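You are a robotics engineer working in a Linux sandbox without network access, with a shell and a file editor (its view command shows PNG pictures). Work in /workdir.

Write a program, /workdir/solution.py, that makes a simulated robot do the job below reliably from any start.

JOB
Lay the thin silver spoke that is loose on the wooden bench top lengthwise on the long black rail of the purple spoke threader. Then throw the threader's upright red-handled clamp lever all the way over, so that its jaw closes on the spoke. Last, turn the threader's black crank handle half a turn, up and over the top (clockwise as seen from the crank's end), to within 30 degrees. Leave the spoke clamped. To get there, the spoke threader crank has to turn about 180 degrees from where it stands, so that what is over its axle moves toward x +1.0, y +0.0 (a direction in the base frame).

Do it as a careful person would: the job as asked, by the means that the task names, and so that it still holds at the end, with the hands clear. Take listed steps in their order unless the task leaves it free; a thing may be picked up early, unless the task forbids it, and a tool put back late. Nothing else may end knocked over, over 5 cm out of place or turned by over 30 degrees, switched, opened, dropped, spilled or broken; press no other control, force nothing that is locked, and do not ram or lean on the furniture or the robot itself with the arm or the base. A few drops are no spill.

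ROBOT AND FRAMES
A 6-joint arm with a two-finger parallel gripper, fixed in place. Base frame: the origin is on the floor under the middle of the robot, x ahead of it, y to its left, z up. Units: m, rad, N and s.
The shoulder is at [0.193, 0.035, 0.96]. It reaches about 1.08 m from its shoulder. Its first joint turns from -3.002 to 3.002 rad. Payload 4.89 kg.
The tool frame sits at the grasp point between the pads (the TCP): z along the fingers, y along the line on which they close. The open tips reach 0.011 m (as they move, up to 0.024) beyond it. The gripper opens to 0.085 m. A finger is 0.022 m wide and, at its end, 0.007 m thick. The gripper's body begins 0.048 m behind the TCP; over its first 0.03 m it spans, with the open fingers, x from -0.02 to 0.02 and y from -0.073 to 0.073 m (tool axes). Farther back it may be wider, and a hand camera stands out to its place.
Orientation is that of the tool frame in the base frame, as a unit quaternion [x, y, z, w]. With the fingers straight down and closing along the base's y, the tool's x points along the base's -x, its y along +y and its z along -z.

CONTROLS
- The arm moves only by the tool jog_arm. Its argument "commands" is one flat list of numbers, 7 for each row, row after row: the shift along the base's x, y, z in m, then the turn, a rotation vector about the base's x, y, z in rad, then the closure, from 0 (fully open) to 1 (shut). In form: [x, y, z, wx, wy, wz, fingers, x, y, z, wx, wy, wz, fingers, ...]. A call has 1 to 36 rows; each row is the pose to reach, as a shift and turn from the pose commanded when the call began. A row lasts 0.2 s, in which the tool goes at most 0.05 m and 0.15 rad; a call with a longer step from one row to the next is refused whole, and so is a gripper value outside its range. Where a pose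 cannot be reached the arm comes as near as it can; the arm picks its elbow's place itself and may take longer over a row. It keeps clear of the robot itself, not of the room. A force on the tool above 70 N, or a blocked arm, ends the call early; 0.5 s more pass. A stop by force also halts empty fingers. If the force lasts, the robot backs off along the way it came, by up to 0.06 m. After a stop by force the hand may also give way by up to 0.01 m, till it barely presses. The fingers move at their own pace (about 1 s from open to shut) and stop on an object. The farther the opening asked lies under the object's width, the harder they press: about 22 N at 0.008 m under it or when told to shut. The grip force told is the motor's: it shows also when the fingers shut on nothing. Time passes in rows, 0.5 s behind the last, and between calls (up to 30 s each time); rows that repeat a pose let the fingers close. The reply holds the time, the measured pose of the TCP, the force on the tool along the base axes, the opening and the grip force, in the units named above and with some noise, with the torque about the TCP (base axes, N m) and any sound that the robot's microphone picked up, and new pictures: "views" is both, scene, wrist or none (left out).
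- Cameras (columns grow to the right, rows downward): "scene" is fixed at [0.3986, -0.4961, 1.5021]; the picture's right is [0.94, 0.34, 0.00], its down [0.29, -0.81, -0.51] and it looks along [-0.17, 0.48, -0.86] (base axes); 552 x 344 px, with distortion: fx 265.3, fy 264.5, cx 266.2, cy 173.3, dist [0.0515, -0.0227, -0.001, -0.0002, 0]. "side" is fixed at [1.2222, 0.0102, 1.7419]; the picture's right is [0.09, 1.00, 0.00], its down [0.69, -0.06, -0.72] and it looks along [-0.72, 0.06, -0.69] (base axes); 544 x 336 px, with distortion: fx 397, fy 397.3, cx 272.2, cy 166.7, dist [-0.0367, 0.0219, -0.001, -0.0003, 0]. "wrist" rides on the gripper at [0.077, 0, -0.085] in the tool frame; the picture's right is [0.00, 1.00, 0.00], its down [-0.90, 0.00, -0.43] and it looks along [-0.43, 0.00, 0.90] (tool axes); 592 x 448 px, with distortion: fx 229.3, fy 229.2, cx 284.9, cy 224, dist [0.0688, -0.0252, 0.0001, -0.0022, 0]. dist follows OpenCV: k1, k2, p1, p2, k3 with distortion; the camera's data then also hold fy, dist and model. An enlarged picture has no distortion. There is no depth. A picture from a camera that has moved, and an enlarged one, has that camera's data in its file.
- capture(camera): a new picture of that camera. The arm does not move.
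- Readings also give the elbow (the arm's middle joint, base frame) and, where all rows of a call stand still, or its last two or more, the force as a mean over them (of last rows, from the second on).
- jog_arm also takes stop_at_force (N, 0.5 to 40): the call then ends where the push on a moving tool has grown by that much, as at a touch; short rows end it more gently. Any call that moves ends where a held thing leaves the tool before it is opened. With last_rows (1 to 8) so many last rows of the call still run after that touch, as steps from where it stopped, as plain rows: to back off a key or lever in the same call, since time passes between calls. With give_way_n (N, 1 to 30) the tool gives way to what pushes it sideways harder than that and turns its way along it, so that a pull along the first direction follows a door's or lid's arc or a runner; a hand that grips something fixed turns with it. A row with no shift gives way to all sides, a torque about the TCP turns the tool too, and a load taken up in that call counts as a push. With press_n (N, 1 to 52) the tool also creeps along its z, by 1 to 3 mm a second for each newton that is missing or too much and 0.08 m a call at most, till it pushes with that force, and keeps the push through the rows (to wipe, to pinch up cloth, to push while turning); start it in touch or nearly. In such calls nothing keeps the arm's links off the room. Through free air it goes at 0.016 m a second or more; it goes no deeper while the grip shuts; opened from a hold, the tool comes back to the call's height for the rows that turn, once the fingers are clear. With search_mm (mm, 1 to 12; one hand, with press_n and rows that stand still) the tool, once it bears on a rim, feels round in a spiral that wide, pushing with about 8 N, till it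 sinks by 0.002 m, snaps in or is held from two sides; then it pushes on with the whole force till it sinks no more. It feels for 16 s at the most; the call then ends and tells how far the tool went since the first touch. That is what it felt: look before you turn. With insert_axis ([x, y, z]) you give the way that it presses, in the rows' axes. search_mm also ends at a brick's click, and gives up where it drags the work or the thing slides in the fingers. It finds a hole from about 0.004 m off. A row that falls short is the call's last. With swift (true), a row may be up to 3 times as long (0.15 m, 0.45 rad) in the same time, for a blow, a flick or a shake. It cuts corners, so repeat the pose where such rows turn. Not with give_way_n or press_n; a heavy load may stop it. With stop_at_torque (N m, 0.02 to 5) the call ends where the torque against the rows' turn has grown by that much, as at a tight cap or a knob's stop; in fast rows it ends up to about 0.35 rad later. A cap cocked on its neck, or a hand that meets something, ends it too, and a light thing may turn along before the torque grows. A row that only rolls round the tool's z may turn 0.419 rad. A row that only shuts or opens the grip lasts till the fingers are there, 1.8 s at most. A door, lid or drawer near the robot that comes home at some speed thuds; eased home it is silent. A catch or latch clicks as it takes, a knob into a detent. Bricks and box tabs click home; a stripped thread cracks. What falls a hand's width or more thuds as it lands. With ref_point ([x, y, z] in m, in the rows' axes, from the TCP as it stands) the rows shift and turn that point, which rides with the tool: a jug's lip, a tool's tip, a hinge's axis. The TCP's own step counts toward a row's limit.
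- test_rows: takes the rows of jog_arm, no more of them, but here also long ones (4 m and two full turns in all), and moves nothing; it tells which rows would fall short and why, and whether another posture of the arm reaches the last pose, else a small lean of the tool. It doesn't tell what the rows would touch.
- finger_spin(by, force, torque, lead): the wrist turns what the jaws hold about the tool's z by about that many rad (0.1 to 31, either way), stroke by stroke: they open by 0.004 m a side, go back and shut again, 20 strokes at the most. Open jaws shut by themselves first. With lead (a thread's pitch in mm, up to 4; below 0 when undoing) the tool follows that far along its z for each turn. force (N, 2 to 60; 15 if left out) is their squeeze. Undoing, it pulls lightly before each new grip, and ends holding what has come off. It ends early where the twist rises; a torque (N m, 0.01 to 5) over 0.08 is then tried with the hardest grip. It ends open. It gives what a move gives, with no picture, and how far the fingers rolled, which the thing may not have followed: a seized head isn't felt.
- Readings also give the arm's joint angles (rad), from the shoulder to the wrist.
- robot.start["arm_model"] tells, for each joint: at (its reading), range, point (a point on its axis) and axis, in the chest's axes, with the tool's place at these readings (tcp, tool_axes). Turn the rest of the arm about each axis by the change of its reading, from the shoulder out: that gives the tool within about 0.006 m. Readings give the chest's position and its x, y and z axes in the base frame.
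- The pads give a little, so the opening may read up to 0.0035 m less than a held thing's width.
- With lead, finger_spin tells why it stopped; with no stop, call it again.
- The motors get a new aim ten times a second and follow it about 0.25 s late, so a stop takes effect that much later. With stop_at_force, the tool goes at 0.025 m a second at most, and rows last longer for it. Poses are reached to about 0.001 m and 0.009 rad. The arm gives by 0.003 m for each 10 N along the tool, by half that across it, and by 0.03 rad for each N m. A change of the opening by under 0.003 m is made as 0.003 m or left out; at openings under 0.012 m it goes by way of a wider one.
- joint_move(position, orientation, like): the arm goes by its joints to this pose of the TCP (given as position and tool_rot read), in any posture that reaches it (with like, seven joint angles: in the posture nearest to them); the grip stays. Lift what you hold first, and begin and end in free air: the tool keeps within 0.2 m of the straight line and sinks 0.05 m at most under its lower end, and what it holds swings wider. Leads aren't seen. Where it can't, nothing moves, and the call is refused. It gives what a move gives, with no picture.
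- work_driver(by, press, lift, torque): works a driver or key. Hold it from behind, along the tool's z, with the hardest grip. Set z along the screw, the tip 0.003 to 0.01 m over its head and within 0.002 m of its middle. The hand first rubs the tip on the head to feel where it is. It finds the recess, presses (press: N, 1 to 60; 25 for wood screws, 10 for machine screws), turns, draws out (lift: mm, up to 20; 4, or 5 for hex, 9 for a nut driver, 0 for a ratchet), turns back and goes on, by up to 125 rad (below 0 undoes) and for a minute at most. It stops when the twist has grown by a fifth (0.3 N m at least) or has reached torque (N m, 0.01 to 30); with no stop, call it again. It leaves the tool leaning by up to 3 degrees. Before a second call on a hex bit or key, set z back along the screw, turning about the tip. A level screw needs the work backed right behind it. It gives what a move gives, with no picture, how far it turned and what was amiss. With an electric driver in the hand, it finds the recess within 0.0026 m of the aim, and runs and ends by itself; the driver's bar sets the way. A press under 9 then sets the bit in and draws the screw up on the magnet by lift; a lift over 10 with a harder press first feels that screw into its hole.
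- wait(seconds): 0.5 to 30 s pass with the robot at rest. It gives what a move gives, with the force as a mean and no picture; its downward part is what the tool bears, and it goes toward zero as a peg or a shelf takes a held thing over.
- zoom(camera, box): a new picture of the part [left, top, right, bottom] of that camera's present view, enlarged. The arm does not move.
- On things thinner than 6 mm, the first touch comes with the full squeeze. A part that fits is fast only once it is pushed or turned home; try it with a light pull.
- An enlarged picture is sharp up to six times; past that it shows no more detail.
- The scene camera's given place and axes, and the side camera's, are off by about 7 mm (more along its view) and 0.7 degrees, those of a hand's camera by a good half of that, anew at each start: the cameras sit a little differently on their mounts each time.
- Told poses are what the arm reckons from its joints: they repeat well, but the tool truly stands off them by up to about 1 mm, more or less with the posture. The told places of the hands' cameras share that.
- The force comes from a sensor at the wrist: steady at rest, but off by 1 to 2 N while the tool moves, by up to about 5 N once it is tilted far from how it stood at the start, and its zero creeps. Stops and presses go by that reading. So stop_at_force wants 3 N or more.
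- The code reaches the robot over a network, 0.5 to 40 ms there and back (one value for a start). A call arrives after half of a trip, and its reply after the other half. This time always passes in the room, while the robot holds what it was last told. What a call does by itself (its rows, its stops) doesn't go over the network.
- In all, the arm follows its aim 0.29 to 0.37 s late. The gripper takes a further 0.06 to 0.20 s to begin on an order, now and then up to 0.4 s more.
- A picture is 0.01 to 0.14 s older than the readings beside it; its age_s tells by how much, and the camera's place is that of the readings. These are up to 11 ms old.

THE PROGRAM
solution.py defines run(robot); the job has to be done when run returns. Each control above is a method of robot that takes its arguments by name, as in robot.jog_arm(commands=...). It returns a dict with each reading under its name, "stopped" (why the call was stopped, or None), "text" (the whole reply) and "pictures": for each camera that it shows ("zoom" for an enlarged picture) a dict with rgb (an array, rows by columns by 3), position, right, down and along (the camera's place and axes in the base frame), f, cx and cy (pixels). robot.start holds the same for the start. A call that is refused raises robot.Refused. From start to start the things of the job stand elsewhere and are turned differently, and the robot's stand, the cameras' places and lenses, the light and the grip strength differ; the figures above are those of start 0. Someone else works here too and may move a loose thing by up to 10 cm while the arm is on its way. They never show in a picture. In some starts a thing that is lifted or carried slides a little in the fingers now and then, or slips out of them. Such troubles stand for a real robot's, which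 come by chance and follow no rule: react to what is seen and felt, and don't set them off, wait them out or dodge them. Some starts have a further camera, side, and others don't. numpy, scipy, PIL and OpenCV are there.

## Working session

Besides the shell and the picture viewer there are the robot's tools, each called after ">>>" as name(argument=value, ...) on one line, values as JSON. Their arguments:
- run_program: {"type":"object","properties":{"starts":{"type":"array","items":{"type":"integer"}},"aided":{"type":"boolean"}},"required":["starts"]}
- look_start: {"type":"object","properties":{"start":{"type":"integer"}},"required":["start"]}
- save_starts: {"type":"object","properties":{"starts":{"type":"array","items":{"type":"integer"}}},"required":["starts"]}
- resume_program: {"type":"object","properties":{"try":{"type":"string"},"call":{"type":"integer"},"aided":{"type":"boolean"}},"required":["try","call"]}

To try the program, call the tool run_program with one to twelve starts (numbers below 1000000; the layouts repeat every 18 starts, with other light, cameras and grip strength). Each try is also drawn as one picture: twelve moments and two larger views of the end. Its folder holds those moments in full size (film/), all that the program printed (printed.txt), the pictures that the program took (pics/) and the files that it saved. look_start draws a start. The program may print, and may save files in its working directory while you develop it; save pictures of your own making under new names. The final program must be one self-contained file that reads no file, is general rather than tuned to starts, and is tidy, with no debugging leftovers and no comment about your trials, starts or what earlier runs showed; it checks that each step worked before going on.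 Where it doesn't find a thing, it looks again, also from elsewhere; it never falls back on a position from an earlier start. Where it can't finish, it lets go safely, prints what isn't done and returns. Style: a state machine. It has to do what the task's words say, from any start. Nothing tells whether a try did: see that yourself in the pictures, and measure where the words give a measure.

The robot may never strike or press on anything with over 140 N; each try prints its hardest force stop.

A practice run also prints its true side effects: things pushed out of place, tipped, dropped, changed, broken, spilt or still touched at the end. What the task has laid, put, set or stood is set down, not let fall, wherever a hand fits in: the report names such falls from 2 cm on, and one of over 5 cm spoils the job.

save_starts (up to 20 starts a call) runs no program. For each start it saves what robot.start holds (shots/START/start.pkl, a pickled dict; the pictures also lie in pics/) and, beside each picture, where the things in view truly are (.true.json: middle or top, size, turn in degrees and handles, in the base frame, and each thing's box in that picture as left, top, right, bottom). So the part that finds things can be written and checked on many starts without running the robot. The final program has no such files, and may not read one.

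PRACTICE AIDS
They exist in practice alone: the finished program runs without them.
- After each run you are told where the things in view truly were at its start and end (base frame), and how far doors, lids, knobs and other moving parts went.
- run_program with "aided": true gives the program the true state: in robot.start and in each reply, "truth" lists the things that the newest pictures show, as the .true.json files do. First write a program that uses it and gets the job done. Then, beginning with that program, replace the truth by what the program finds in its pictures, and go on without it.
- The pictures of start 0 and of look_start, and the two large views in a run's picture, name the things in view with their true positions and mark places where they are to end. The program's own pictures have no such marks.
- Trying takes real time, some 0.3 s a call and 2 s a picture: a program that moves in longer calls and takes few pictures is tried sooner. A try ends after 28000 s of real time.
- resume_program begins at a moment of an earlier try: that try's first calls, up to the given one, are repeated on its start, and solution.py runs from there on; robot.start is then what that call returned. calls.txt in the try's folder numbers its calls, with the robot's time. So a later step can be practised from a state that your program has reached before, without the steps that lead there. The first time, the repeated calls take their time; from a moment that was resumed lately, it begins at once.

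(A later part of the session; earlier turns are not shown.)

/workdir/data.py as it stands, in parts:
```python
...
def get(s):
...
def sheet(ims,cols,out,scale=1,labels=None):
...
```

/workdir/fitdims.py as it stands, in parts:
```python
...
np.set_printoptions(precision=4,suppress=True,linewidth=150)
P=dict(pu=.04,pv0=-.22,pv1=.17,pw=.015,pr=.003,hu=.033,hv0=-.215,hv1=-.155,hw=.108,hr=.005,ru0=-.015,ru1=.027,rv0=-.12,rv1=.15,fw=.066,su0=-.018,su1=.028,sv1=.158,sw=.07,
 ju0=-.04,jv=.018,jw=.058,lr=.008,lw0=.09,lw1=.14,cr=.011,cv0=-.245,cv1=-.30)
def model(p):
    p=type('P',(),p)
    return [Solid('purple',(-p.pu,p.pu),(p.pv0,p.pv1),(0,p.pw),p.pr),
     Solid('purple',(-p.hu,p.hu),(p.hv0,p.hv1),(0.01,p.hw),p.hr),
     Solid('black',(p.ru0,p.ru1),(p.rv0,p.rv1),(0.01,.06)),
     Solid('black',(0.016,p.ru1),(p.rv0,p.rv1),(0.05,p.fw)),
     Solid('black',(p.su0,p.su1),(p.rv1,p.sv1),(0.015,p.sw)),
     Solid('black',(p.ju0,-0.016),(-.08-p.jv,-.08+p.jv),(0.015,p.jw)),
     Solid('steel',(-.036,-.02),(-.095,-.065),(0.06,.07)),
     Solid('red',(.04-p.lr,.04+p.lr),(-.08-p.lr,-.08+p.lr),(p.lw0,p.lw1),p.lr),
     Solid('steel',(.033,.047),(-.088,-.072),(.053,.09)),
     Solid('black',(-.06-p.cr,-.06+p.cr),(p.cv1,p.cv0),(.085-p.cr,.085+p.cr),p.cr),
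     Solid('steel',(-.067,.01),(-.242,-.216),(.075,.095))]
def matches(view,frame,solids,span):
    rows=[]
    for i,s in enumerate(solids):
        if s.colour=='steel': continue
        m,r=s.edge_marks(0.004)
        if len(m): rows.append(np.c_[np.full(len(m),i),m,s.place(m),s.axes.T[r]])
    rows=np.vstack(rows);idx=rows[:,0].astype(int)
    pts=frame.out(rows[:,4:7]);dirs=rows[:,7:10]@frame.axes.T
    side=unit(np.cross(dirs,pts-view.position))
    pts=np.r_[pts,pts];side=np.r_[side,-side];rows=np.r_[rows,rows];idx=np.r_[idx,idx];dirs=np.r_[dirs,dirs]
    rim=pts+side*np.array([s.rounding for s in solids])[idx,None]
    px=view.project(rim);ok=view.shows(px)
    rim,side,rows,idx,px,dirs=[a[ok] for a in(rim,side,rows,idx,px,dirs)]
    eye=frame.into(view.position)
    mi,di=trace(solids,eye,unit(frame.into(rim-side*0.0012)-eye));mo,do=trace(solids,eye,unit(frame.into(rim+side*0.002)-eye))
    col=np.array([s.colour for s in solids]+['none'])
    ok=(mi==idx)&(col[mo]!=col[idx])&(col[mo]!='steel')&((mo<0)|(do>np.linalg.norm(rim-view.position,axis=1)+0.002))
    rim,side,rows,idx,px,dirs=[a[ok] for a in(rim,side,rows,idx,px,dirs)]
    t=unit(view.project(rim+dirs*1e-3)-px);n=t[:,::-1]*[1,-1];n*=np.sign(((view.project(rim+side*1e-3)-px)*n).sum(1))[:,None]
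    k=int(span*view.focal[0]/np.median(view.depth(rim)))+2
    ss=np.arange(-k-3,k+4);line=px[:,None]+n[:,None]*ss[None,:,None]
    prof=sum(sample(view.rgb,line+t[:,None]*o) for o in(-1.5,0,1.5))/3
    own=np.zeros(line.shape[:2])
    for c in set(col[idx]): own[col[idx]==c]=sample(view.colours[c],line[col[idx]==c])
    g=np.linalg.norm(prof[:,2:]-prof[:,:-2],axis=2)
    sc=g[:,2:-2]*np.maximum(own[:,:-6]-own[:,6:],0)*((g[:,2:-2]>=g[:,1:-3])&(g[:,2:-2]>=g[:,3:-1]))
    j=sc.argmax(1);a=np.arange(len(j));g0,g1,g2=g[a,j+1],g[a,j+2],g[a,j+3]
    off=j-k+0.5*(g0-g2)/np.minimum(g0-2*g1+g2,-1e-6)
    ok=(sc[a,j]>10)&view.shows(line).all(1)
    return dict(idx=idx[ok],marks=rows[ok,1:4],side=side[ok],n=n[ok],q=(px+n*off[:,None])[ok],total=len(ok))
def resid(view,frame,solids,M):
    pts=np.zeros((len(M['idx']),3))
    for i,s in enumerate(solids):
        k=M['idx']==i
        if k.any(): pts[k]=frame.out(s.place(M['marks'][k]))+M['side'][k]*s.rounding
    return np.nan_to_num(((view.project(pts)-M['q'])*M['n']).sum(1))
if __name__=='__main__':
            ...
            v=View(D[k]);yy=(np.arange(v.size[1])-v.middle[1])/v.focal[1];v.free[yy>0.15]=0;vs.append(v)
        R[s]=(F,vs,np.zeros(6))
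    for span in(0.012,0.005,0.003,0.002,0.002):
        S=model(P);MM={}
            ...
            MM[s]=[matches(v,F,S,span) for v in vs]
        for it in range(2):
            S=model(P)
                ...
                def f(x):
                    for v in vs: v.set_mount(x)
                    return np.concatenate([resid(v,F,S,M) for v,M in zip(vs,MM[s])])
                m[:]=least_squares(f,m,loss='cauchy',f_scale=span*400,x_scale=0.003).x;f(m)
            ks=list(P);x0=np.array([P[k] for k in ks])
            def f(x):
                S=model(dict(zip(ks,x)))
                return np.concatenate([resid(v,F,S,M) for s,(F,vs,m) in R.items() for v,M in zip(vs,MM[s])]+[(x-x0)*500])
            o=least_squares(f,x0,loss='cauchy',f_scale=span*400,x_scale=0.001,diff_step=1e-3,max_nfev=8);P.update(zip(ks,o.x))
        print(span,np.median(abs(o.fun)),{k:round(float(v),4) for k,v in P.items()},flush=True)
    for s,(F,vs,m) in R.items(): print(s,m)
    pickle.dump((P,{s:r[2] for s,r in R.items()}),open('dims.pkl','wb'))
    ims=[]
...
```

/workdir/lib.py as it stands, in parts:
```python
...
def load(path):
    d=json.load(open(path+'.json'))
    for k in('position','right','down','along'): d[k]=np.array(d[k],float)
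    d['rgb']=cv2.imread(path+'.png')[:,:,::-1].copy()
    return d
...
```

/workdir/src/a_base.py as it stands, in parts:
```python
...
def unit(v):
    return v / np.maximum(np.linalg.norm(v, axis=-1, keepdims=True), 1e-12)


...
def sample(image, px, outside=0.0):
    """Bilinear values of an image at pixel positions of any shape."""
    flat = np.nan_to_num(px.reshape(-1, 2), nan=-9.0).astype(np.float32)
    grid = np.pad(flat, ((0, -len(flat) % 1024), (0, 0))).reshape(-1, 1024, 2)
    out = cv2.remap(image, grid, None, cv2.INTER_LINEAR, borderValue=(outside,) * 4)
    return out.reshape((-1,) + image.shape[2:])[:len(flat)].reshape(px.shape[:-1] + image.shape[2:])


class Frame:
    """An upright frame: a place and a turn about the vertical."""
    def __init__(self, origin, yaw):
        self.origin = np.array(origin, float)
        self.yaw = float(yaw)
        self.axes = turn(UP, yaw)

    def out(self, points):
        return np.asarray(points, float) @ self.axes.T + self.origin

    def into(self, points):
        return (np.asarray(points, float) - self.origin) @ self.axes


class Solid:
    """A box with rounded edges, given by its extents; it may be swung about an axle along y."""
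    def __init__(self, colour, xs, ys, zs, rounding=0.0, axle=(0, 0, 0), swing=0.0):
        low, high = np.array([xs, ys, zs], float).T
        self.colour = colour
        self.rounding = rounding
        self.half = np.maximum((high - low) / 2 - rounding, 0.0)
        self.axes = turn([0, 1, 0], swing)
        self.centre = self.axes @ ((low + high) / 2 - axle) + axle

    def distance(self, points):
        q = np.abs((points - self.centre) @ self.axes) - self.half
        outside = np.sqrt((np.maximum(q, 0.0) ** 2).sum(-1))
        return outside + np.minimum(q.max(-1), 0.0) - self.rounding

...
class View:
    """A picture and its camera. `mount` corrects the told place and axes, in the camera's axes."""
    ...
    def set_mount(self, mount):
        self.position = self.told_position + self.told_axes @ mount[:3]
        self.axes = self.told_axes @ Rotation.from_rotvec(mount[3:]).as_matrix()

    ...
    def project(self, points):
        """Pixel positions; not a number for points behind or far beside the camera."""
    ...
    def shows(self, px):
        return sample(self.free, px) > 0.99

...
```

```bash
cd /workdir; sed -i 's/np.median(view.depth(rim)))+2/np.linalg.norm(view.position-frame.origin))+2/; s/^    t=unit(view.project(rim+dirs/    if not len(rim): return dict(idx=idx,marks=rows[:,1:4],side=side,n=px,q=px,total=0)\n&/' fitdims.py; sed -i 's/        flat = np.nan_to_num/XX/' src/a_base.py; python3 - <<'E'
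s=open('/workdir/src/a_base.py').read()
s=s.replace("grid = np.pad(flat, ((0, -len(flat) % 1024), (0, 0)))","grid = np.pad(flat, ((0, 1024 - len(flat) % 1024), (0, 0)))")
open('/workdir/src/a_base.py','w').write(s)
E
time python3 fitdims.py
```

```text
0.012 1.3146304800242452 {'pu': 0.0416, 'pv0': 0.0472, 'pv1': 0.17, 'pw': 0.0152, 'pr': 0.0061, 'hu': 0.0343, 'hv0': -0.2135, 'hv1': -0.1494, 'hw': 0.1043, 'hr': 0.0076, 'ru0': -0.015, 'ru1': 0.0294, 'rv0': -0.1142, 'rv1': 0.1504, 'fw': 0.0569, 'su0': -0.0158, 'su1': 0.0297, 'sv1': 0.1571, 'sw': 0.0501, 'ju0': -0.0395, 'jv': 0.0175, 'jw': 0.0506, 'lr': 0.0079, 'lw0': 0.0943, 'lw1': 0.1432, 'cr': 0.0106, 'cv0': -0.2432, 'cv1': -0.2983}
0.005 0.6708570875872362 {'pu': 0.0405, 'pv0': 0.0464, 'pv1': 0.1713, 'pw': 0.0051, 'pr': 0.0056, 'hu': 0.0351, 'hv0': -0.2143, 'hv1': -0.1494, 'hw': 0.1056, 'hr': 0.0108, 'ru0': -0.0141, 'ru1': 0.0295, 'rv0': -0.1144, 'rv1': 0.152, 'fw': 0.0569, 'su0': -0.016, 'su1': 0.0297, 'sv1': 0.1581, 'sw': 0.0618, 'ju0': -0.0394, 'jv': 0.0176, 'jw': 0.0503, 'lr': 0.0079, 'lw0': 0.0941, 'lw1': 0.1431, 'cr': 0.0108, 'cv0': -0.2444, 'cv1': -0.2994}
0.003 0.6347613293715264 {'pu': 0.0404, 'pv0': 0.0465, 'pv1': 0.171, 'pw': 0.0038, 'pr': 0.0091, 'hu': 0.035, 'hv0': -0.2142, 'hv1': -0.149, 'hw': 0.1083, 'hr': 0.0136, 'ru0': -0.0134, 'ru1': 0.0295, 'rv0': -0.1148, 'rv1': 0.1526, 'fw': 0.0569, 'su0': -0.0163, 'su1': 0.03, 'sv1': 0.1581, 'sw': 0.0639, 'ju0': -0.0396, 'jv': 0.0177, 'jw': 0.0498, 'lr': 0.0079, 'lw0': 0.094, 'lw1': -0.0795, 'cr': 0.0108, 'cv0': -0.2446, 'cv1': -0.2996}
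0.002 0.5301957995958942 {'pu': 0.0403, 'pv0': 0.0465, 'pv1': 0.1708, 'pw': 0.0039, 'pr': 0.0116, 'hu': 0.0349, 'hv0': -0.2138, 'hv1': -0.1476, 'hw': 0.1111, 'hr': 0.0159, 'ru0': -0.0138, 'ru1': 0.0296, 'rv0': -0.1148, 'rv1': 0.1536, 'fw': 0.0569, 'su0': -0.0161, 'su1': 0.0302, 'sv1': 0.1581, 'sw': 0.0639, 'ju0': -0.0395, 'jv': 0.0176, 'jw': 0.0505, 'lr': 0.0079, 'lw0': 0.094, 'lw1': -0.0795, 'cr': 0.0109, 'cv0': -0.2447, 'cv1': -0.2997}
0.002 0.5162392490246606 {'pu': 0.0404, 'pv0': 0.0465, 'pv1': 0.1706, 'pw': 0.0039, 'pr': 0.0129, 'hu': 0.0349, 'hv0': -0.2135, 'hv1': -0.1455, 'hw': 0.1139, 'hr': 0.0184, 'ru0': -0.0137, 'ru1': 0.0297, 'rv0': -0.1148, 'rv1': 0.1537, 'fw': 0.0569, 'su0': -0.0161, 'su1': 0.0301, 'sv1': 0.1581, 'sw': 0.0639, 'ju0': -0.0395, 'jv': 0.0175, 'jw': 0.0512, 'lr': 0.0079, 'lw0': 0.094, 'lw1': -0.0795, 'cr': 0.0109, 'cv0': -0.2447, 'cv1': -0.2997}
18 [ 0.0022  0.0026  0.0057  0.0055 -0.0061  0.0049]
21 [-0.0014 -0.0015  0.0114  0.0036 -0.0037  0.0036]
22 [-0.001  -0.005   0.0036  0.004  -0.0012 -0.0036]
23 [-0.0004 -0.0033  0.0033 -0.0016 -0.002  -0.0008]
24 [-0.0032 -0.0033  0.0065  0.0084  0.0024 -0.0043]
25 [-0.0006  0.0022  0.0092  0.0045 -0.0123 -0.0003]
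26 [ 0.0006 -0.004   0.0157 -0.0082  0.0002 -0.0031]
27 [ 0.0013 -0.0036  0.0048  0.0044  0.0002 -0.0034]
28 [ 0.0021 -0.0008  0.0067  0.0065 -0.001  -0.0022]
30 [-0.0005 -0.0047  0.0113  0.0118 -0.0026 -0.0028]
31 [-0.0008 -0.0001  0.0036  0.0023  0.0022  0.003 ]
32 [ 0.0029 -0.0007 -0.0005 -0.0032  0.0037 -0.0011]
33 [-0.0002  0.004   0.0054 -0.0008 -0.0093  0.0037]
35 [ 0.0012  0.0018  0.0121  0.0085  0.005  -0.0001]
real	1m2.812s
user	1m12.304s
sys	0m1.168s
```

View /workdir/v/a.png

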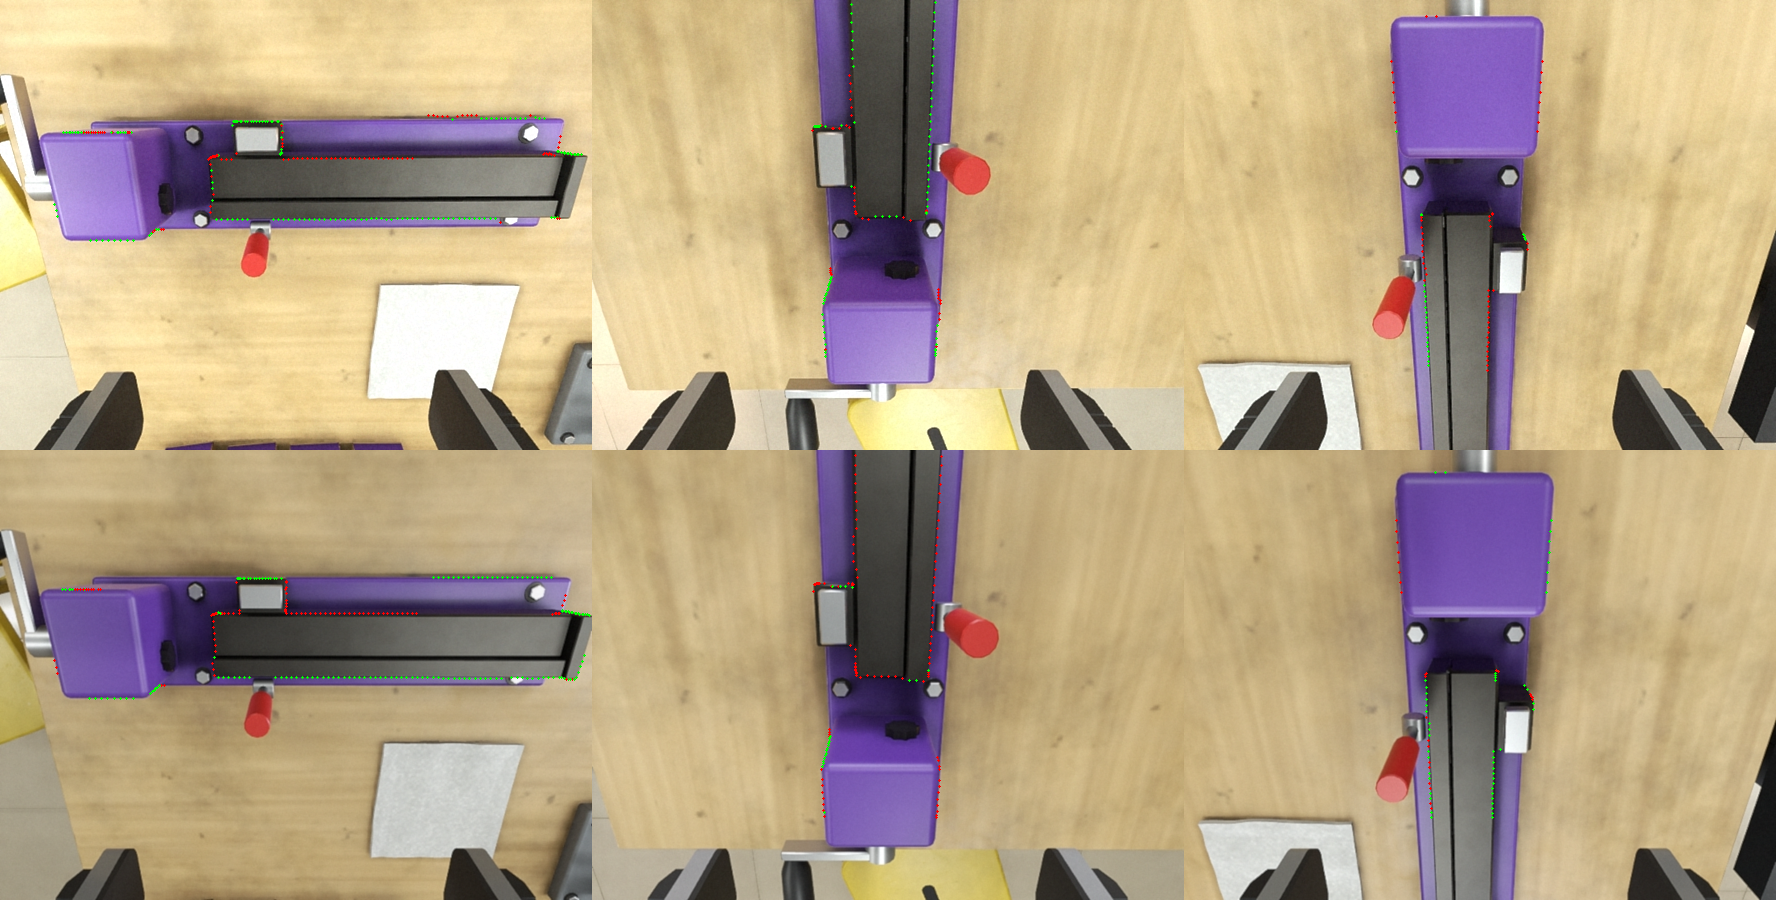

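```bash
cd /workdir; python3 - <<'E'
s=open('fitdims.py').read()
s=s.replace("*M['n']).sum(1))","*M['n']).sum(1),nan=50)")
s=s.replace("hu=.033,hv0=-.215,hv1=-.155,hw=.108","hu=.035,hv0=-.215,hv1=-.152,hw=.108").replace("ru1=.027,rv0=-.12","ru1=.029,rv0=-.115").replace("su0=-.018,su1=.028","su0=-.016,su1=.029").replace("lw0=.09,lw1=.14","lw0=.093,lw1=.143")
s=s.replace("x_scale=0.001,diff_step=1e-3,max_nfev=8)","x_scale=0.001,bounds=(x0-0.0015,x0+0.0015),max_nfev=10)")
s=s.replace("for v,M in zip(vs,MM[s])])\n                m[:]","for v,M in zip(vs,MM[s])]+[x*[300,300,300,150,150,150]])\n                m[:]")
s=s.replace("for it in range(2):","for it in range(3):").replace("            ks=list(P)","            if span>0.01: break\n            ks=list(P)").replace("print(span,np.median","if span<0.01: print(span,np.median")
s=s.replace("(0.012,0.005,0.003,0.002,0.002)","(0.012,0.005,0.003,0.003,0.002,0.002)")
open('fitdims.py','w').write(s)
E
time python3 fitdims.py | tail -16
```

```text
0.002 0.4401480194860359 {'pu': 0.0403, 'pv0': -0.2224, 'pv1': 0.1709, 'pw': 0.0126, 'pr': 0.0148, 'hu': 0.0352, 'hv0': -0.2147, 'hv1': -0.149, 'hw': 0.1143, 'hr': 0.0149, 'ru0': -0.0156, 'ru1': 0.0307, 'rv0': -0.1153, 'rv1': 0.1563, 'fw': 0.057, 'su0': -0.0161, 'su1': 0.0312, 'sv1': 0.1582, 'sw': 0.0683, 'ju0': -0.0396, 'jv': 0.0176, 'jw': 0.0567, 'lr': 0.0078, 'lw0': 0.0848, 'lw1': 0.1347, 'cr': 0.0112, 'cv0': -0.2447, 'cv1': -0.2997}
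0.002 0.40475787589489925 {'pu': 0.0402, 'pv0': -0.2219, 'pv1': 0.1704, 'pw': 0.013, 'pr': 0.0193, 'hu': 0.0353, 'hv0': -0.2147, 'hv1': -0.1469, 'hw': 0.1159, 'hr': 0.0178, 'ru0': -0.0153, 'ru1': 0.0306, 'rv0': -0.1153, 'rv1': 0.1588, 'fw': 0.057, 'su0': -0.0158, 'su1': 0.0317, 'sv1': 0.1589, 'sw': 0.0678, 'ju0': -0.0396, 'jv': 0.0176, 'jw': 0.0562, 'lr': 0.0078, 'lw0': 0.0846, 'lw1': 0.1343, 'cr': 0.0112, 'cv0': -0.2446, 'cv1': -0.2995}
18 [ 0.0027  0.0023  0.0011 -0.0013 -0.007   0.0048]
21 [-0.0012 -0.0013  0.0063 -0.0022 -0.0044  0.0041]
22 [-0.0007 -0.0053 -0.0013 -0.0026 -0.0018 -0.0028]
23 [-0.0001 -0.0027 -0.0018 -0.0059 -0.0031 -0.    ]
24 [-0.0032 -0.0034  0.0014  0.0016  0.0025 -0.0036]
25 [-0.0014  0.0014  0.0043 -0.004  -0.0098  0.0031]
26 [ 0.0011 -0.005   0.011  -0.0169 -0.0004 -0.0022]
27 [ 0.0014 -0.0031 -0.0002 -0.0011 -0.0001 -0.0028]
28 [ 0.0022 -0.0013  0.0019 -0.001  -0.0013 -0.0014]
30 [-0.0008 -0.0048  0.0062  0.0052 -0.0021 -0.0023]
31 [ 0.0011  0.0028 -0.0017  0.0039 -0.0037  0.0019]
32 [ 0.0034 -0.0002 -0.0058 -0.0088  0.0025 -0.0007]
33 [-0.0001  0.0041  0.0005 -0.0069 -0.0092  0.004 ]
35 [0.0022 0.0035 0.0065 0.0065 0.0016 0.    ]
real	1m53.305s
user	2m17.655s
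sys	0m1.073s
```

View /workdir/v/a.png

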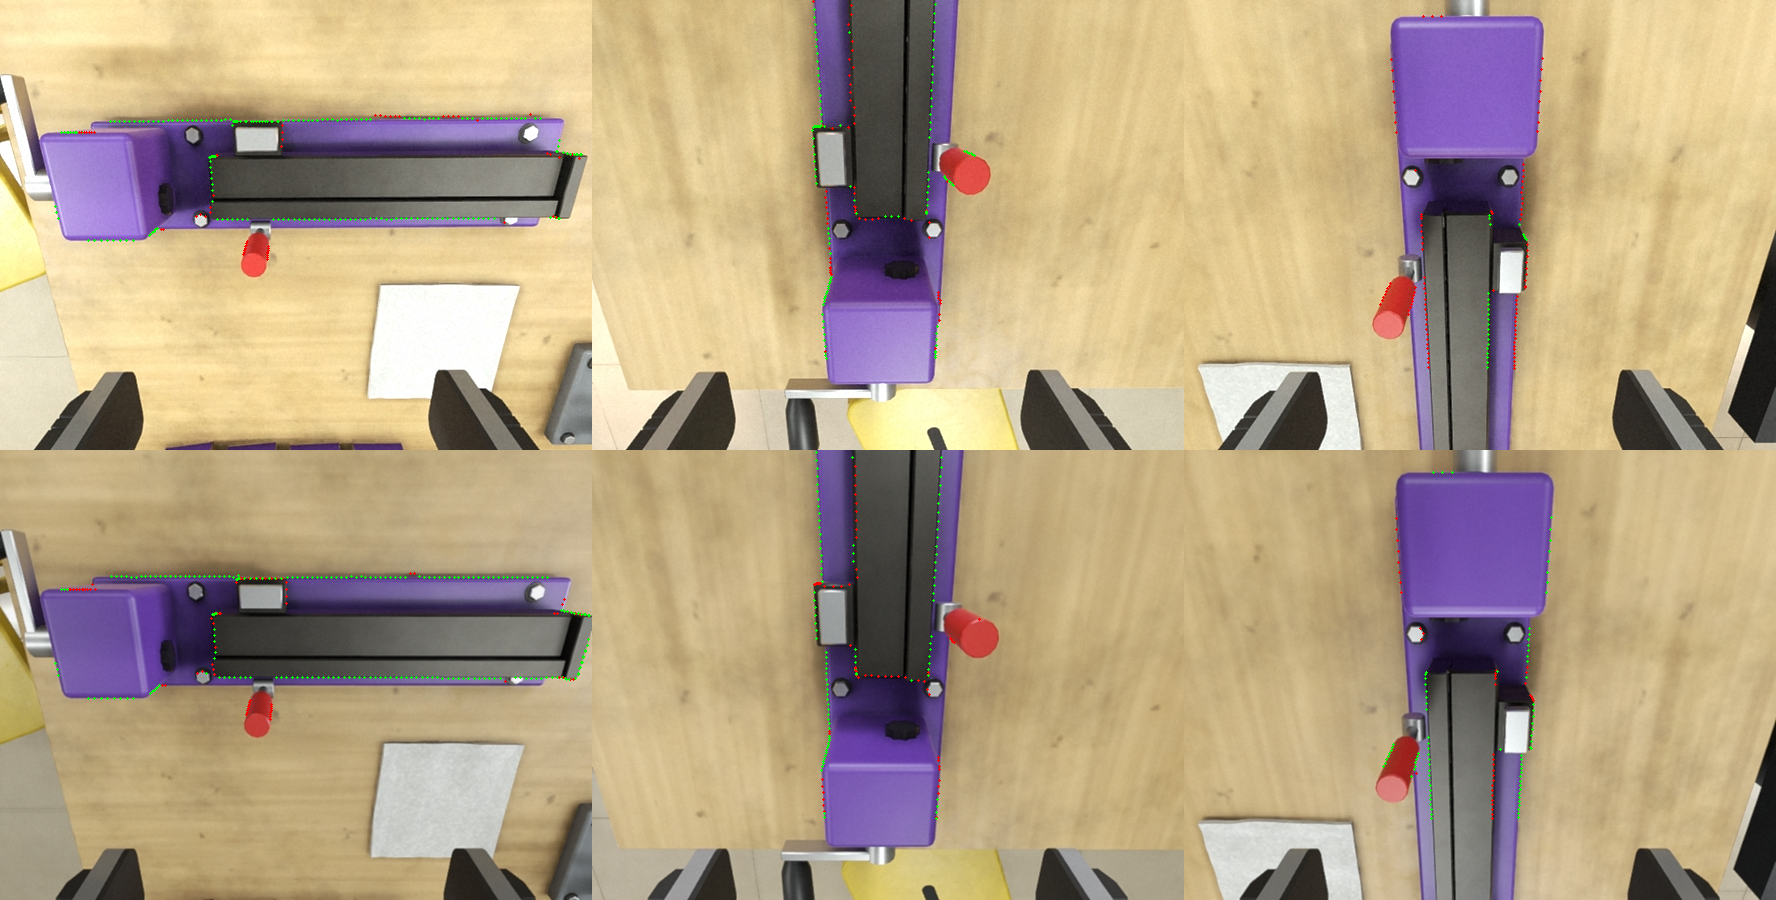

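```bash
cd /workdir; python3 - <<'E'
s=open('fitdims.py').read()
s=s.replace("    px=view.project(rim);ok=view.shows(px)\n","""    px=view.project(rim);ok=view.shows(px)
    loc=frame.into(rim);ray=unit(loc-frame.into(view.position))
    for i,so in enumerate(solids):
        k=idx==i
        ok[k]&=np.minimum(so.distance(loc[k]+ray[k]*0.003),so.distance(loc[k]-ray[k]*0.003))>-2e-5
""")
s=s.replace("print(span,np.median(abs(o.fun)),","print(span,np.median(abs(o.fun)),")
s=s.replace("    pickle.dump((P","""    for s in (18,30):
        F,vs,m=R[s]
        for v,M in list(zip(vs,MM[s]))[3:6]:
            r=resid(v,F,model(P),M);key=np.c_[M['idx'],np.where(abs(abs(M['marks'])-1)<1e-9,M['marks'],0)].astype(int)
            print(s,' '.join(f"{tuple(map(int,k))}:{np.median(r[(key==k).all(1)]):.1f}".replace(' ','') for k in np.unique(key,axis=0) if (key==k).all(1).sum()>4))
    pickle.dump((P""")
s=s.replace("    for s,(F,vs,m) in R.items(): print(s,m)\n","    print(np.mean([r[2] for r in R.values()],0),np.std([r[2] for r in R.values()],0))\n")
open('fitdims.py','w').write(s)
E
time python3 fitdims.py | tail -9
```

```text
0.002 0.32703176570579795 {'pu': 0.0399, 'pv0': -0.2198, 'pv1': 0.1699, 'pw': 0.0157, 'pr': 0.0027, 'hu': 0.0355, 'hv0': -0.2148, 'hv1': -0.15, 'hw': 0.1176, 'hr': 0.0187, 'ru0': -0.0143, 'ru1': 0.0302, 'rv0': -0.116, 'rv1': 0.1531, 'fw': 0.0634, 'su0': -0.0154, 'su1': 0.0302, 'sv1': 0.1597, 'sw': 0.0683, 'ju0': -0.0393, 'jv': 0.0174, 'jw': 0.0605, 'lr': 0.0077, 'lw0': 0.0889, 'lw1': 0.1385, 'cr': 0.0112, 'cv0': -0.2445, 'cv1': -0.2995}
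0.002 0.31025505822823385 {'pu': 0.0399, 'pv0': -0.2198, 'pv1': 0.17, 'pw': 0.0157, 'pr': 0.0028, 'hu': 0.036, 'hv0': -0.2152, 'hv1': -0.15, 'hw': 0.1201, 'hr': 0.0232, 'ru0': -0.0144, 'ru1': 0.0302, 'rv0': -0.116, 'rv1': 0.1529, 'fw': 0.0635, 'su0': -0.0154, 'su1': 0.0302, 'sv1': 0.1598, 'sw': 0.0684, 'ju0': -0.0393, 'jv': 0.0174, 'jw': 0.0607, 'lr': 0.0077, 'lw0': 0.0894, 'lw1': 0.1389, 'cr': 0.0112, 'cv0': -0.2445, 'cv1': -0.2994}
[-0.0002  0.0001  0.0007 -0.0016 -0.0008  0.0008] [0.0021 0.0032 0.0046 0.0057 0.0048 0.0032]
18 (0,-1,0,-1):-0.0 (0,0,1,1):-0.6 (1,1,0,1):0.3 (2,-1,-1,0):-0.3 (2,-1,1,0):0.9 (2,0,-1,1):0.9 (3,1,0,1):0.0 (4,-1,1,0):0.0 (5,-1,-1,0):-0.4 (5,-1,0,-1):-0.0
18 (0,-1,0,1):-1.1 (2,-1,0,1):-0.4 (2,0,-1,1):-0.4 (3,1,0,1):1.1 (5,-1,0,1):-1.0 (5,-1,1,0):0.5
18 (0,-1,0,1):-0.8 (1,-1,0,1):-0.8 (1,1,0,1):1.5 (2,-1,0,1):-0.5 (3,1,0,1):0.8 (5,-1,0,1):-1.0 (7,0,0,0):0.0
30 (0,-1,0,-1):0.2 (0,0,1,1):0.9 (1,1,0,1):0.1 (2,-1,-1,0):0.0 (2,-1,1,0):-3.2 (2,0,-1,1):1.7 (3,1,0,1):-0.1 (4,-1,1,0):-0.4 (4,0,1,1):-1.0 (5,-1,-1,0):0.4 (5,-1,0,-1):0.9
30 (0,-1,0,1):0.9 (2,-1,0,1):2.2 (2,0,-1,1):3.1 (3,1,0,1):-1.6 (5,-1,0,1):1.3 (5,-1,1,0):-2.8
30 (0,-1,0,1):0.7 (1,-1,0,1):0.6 (1,1,0,1):-0.8 (2,-1,0,1):0.8 (3,1,0,1):-0.7 (5,-1,-1,0):0.5 (5,-1,0,1):0.4 (7,0,0,0):0.0
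real	1m26.905s
user	1m40.302s
sys	0m1.017s
```

```bash
cd /workdir; python3 - <<'E'
s=open('fitdims.py').read()
s=s.replace("[(x-x0)*500]","[(x-x0)*500]").replace("(0.01,p.hw),p.hr)","(0.01,p.hw),0.005)").replace("hv1=-.152,hw=.108","hv1=-.15,hw=.11").replace("ru1=.029,rv0=-.115,rv1=.15","ru1=.03,rv0=-.116,rv1=.152").replace("su1=.029,sv1=.158","su1=.03,sv1=.16")
s=s.replace("R[s]=(F,vs,np.zeros(6))","F.o0=F.origin.copy();F.y0=F.yaw;R[s]=(F,vs,np.zeros(10))")
s=s.replace("for v in vs: v.set_mount(x)","for v in vs: v.set_mount(x[:6])\n                    F.__init__(F.o0+x[6:9],F.y0+x[9])").replace("x*[300,300,300,150,150,150]","x*[300,300,300,150,150,150,2000,2000,2000,500]")
s=s.replace("    for s in (18,30):\n        F,vs,m=R[s]\n        for v,M in list(zip(vs,MM[s]))[3:6]:\n            r=","    for s in (30,):\n        F,vs,m=R[s]\n        for v,M in list(zip(vs,MM[s]))[3:6]:\n            r=")
open('fitdims.py','w').write(s)
E
time python3 fitdims.py | tail -5
```

```text
0.002 0.18329046208505825 {'pu': 0.0401, 'pv0': -0.2202, 'pv1': 0.1699, 'pw': 0.0177, 'pr': 0.004, 'hu': 0.0345, 'hv0': -0.2141, 'hv1': -0.1552, 'hw': 0.1111, 'hr': 0.005, 'ru0': -0.0143, 'ru1': 0.0303, 'rv0': -0.1164, 'rv1': 0.1525, 'fw': 0.0644, 'su0': -0.0155, 'su1': 0.0301, 'sv1': 0.1596, 'sw': 0.0698, 'ju0': -0.0394, 'jv': 0.0173, 'jw': 0.0618, 'lr': 0.0077, 'lw0': 0.091, 'lw1': 0.141, 'cr': 0.0112, 'cv0': -0.2452, 'cv1': -0.3001}
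[-0.0005  0.001   0.0004  0.0009  0.0001  0.0004 -0.0001  0.0004 -0.0009  0.0003] [0.0019 0.0027 0.004  0.0047 0.0037 0.0027 0.0005 0.0004 0.0014 0.0014]
30 (0,-1,0,-1):0.1 (0,0,1,1):-1.0 (1,-1,-1,0):2.6 (1,0,-1,1):0.2 (1,1,0,1):0.4 (1,1,1,0):0.1 (2,-1,-1,0):-0.1 (2,0,-1,1):0.6 (3,1,0,1):-0.1 (4,-1,1,0):-0.2 (4,0,1,1):-0.2 (5,-1,-1,0):0.2 (5,-1,0,-1):0.8 (5,0,1,1):-0.6
30 (0,-1,0,1):0.0 (1,-1,0,1):0.2 (1,-1,1,0):0.2 (1,1,0,1):0.2 (1,1,1,0):-2.8 (2,-1,0,1):0.2 (2,0,-1,1):0.2 (3,1,0,1):0.0 (5,-1,0,1):0.1 (5,-1,1,0):0.1
30 (0,-1,0,1):-0.0 (1,-1,0,1):-0.3 (1,0,-1,1):-0.2 (1,1,0,1):-1.1 (2,-1,0,1):0.0 (3,1,0,1):0.0 (5,-1,-1,0):-0.4 (5,-1,0,1):-0.1 (7,0,0,0):0.1
real	1m33.177s
user	2m0.477s
sys	0m1.122s
```

```bash
cd /workdir; cat > t2.py <<'E'
import pickle
exec(open('src/a_base.py').read())
from data import *
P,M=pickle.load(open('dims.pkl','rb'))
def gauge():
    return [Solid('grey',(-.06,.06),(-.06,.06),(0,.015))]
ims=[]
D=get(18);m=M[18]
F=Frame(np.array([.55,-.1,.9])+m[6:9],m[9])
def rect(v,F,us,vs,w,res):
    U,V=np.meshgrid(np.arange(*us,res),np.arange(*vs,res),indexing='ij')
    im=sample(v.rgb,v.project(F.out(np.stack([U,V,U*0+w],-1)))).astype(np.uint8).copy()
    for u in np.arange(np.ceil(us[0]*10)/10,us[1],.1):
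        y=int((u-us[0])/res);im[y,::4]=(0,255,255);cv2.putText(im,f'{u:.1f}',(0,y),0,.4,(0,255,0))
    for u in np.arange(np.ceil(vs[0]*10)/10,vs[1],.1):
        y=int((u-vs[0])/res);im[::4,y]=(0,255,255);cv2.putText(im,f'{u:.1f}',(y,10),0,.4,(0,255,0))
    return im
ims=[rect(View(D['S32'],m[:6]),F,(-.3,.5),(-.35,1.15),0.015,.0017),rect(View(D['S64'],m[:6]),F,(-.3,.5),(-.35,1.15),0.025,.0017)]
sheet(ims,2,'v/a.png')
D2=get(25)
sheet([D['S32z2']['rgb'],D['S32z3']['rgb'],D['S64z2']['rgb'],D['S64z3']['rgb'],D['S0z3']['rgb'],D2['side']['rgb']],3,'v/b.png')
E
python3 t2.py; python3 -c "
import cv2,numpy as np
a=cv2.imread('v/a.png');b=cv2.imread('v/b.png');w=max(a.shape[1],b.shape[1])
cv2.imwrite('v/a.png',np.vstack([np.pad(x,((0,0),(0,w-x.shape[1]),(0,0))) for x in (a,b)]))"
```

```text
(no output)
```

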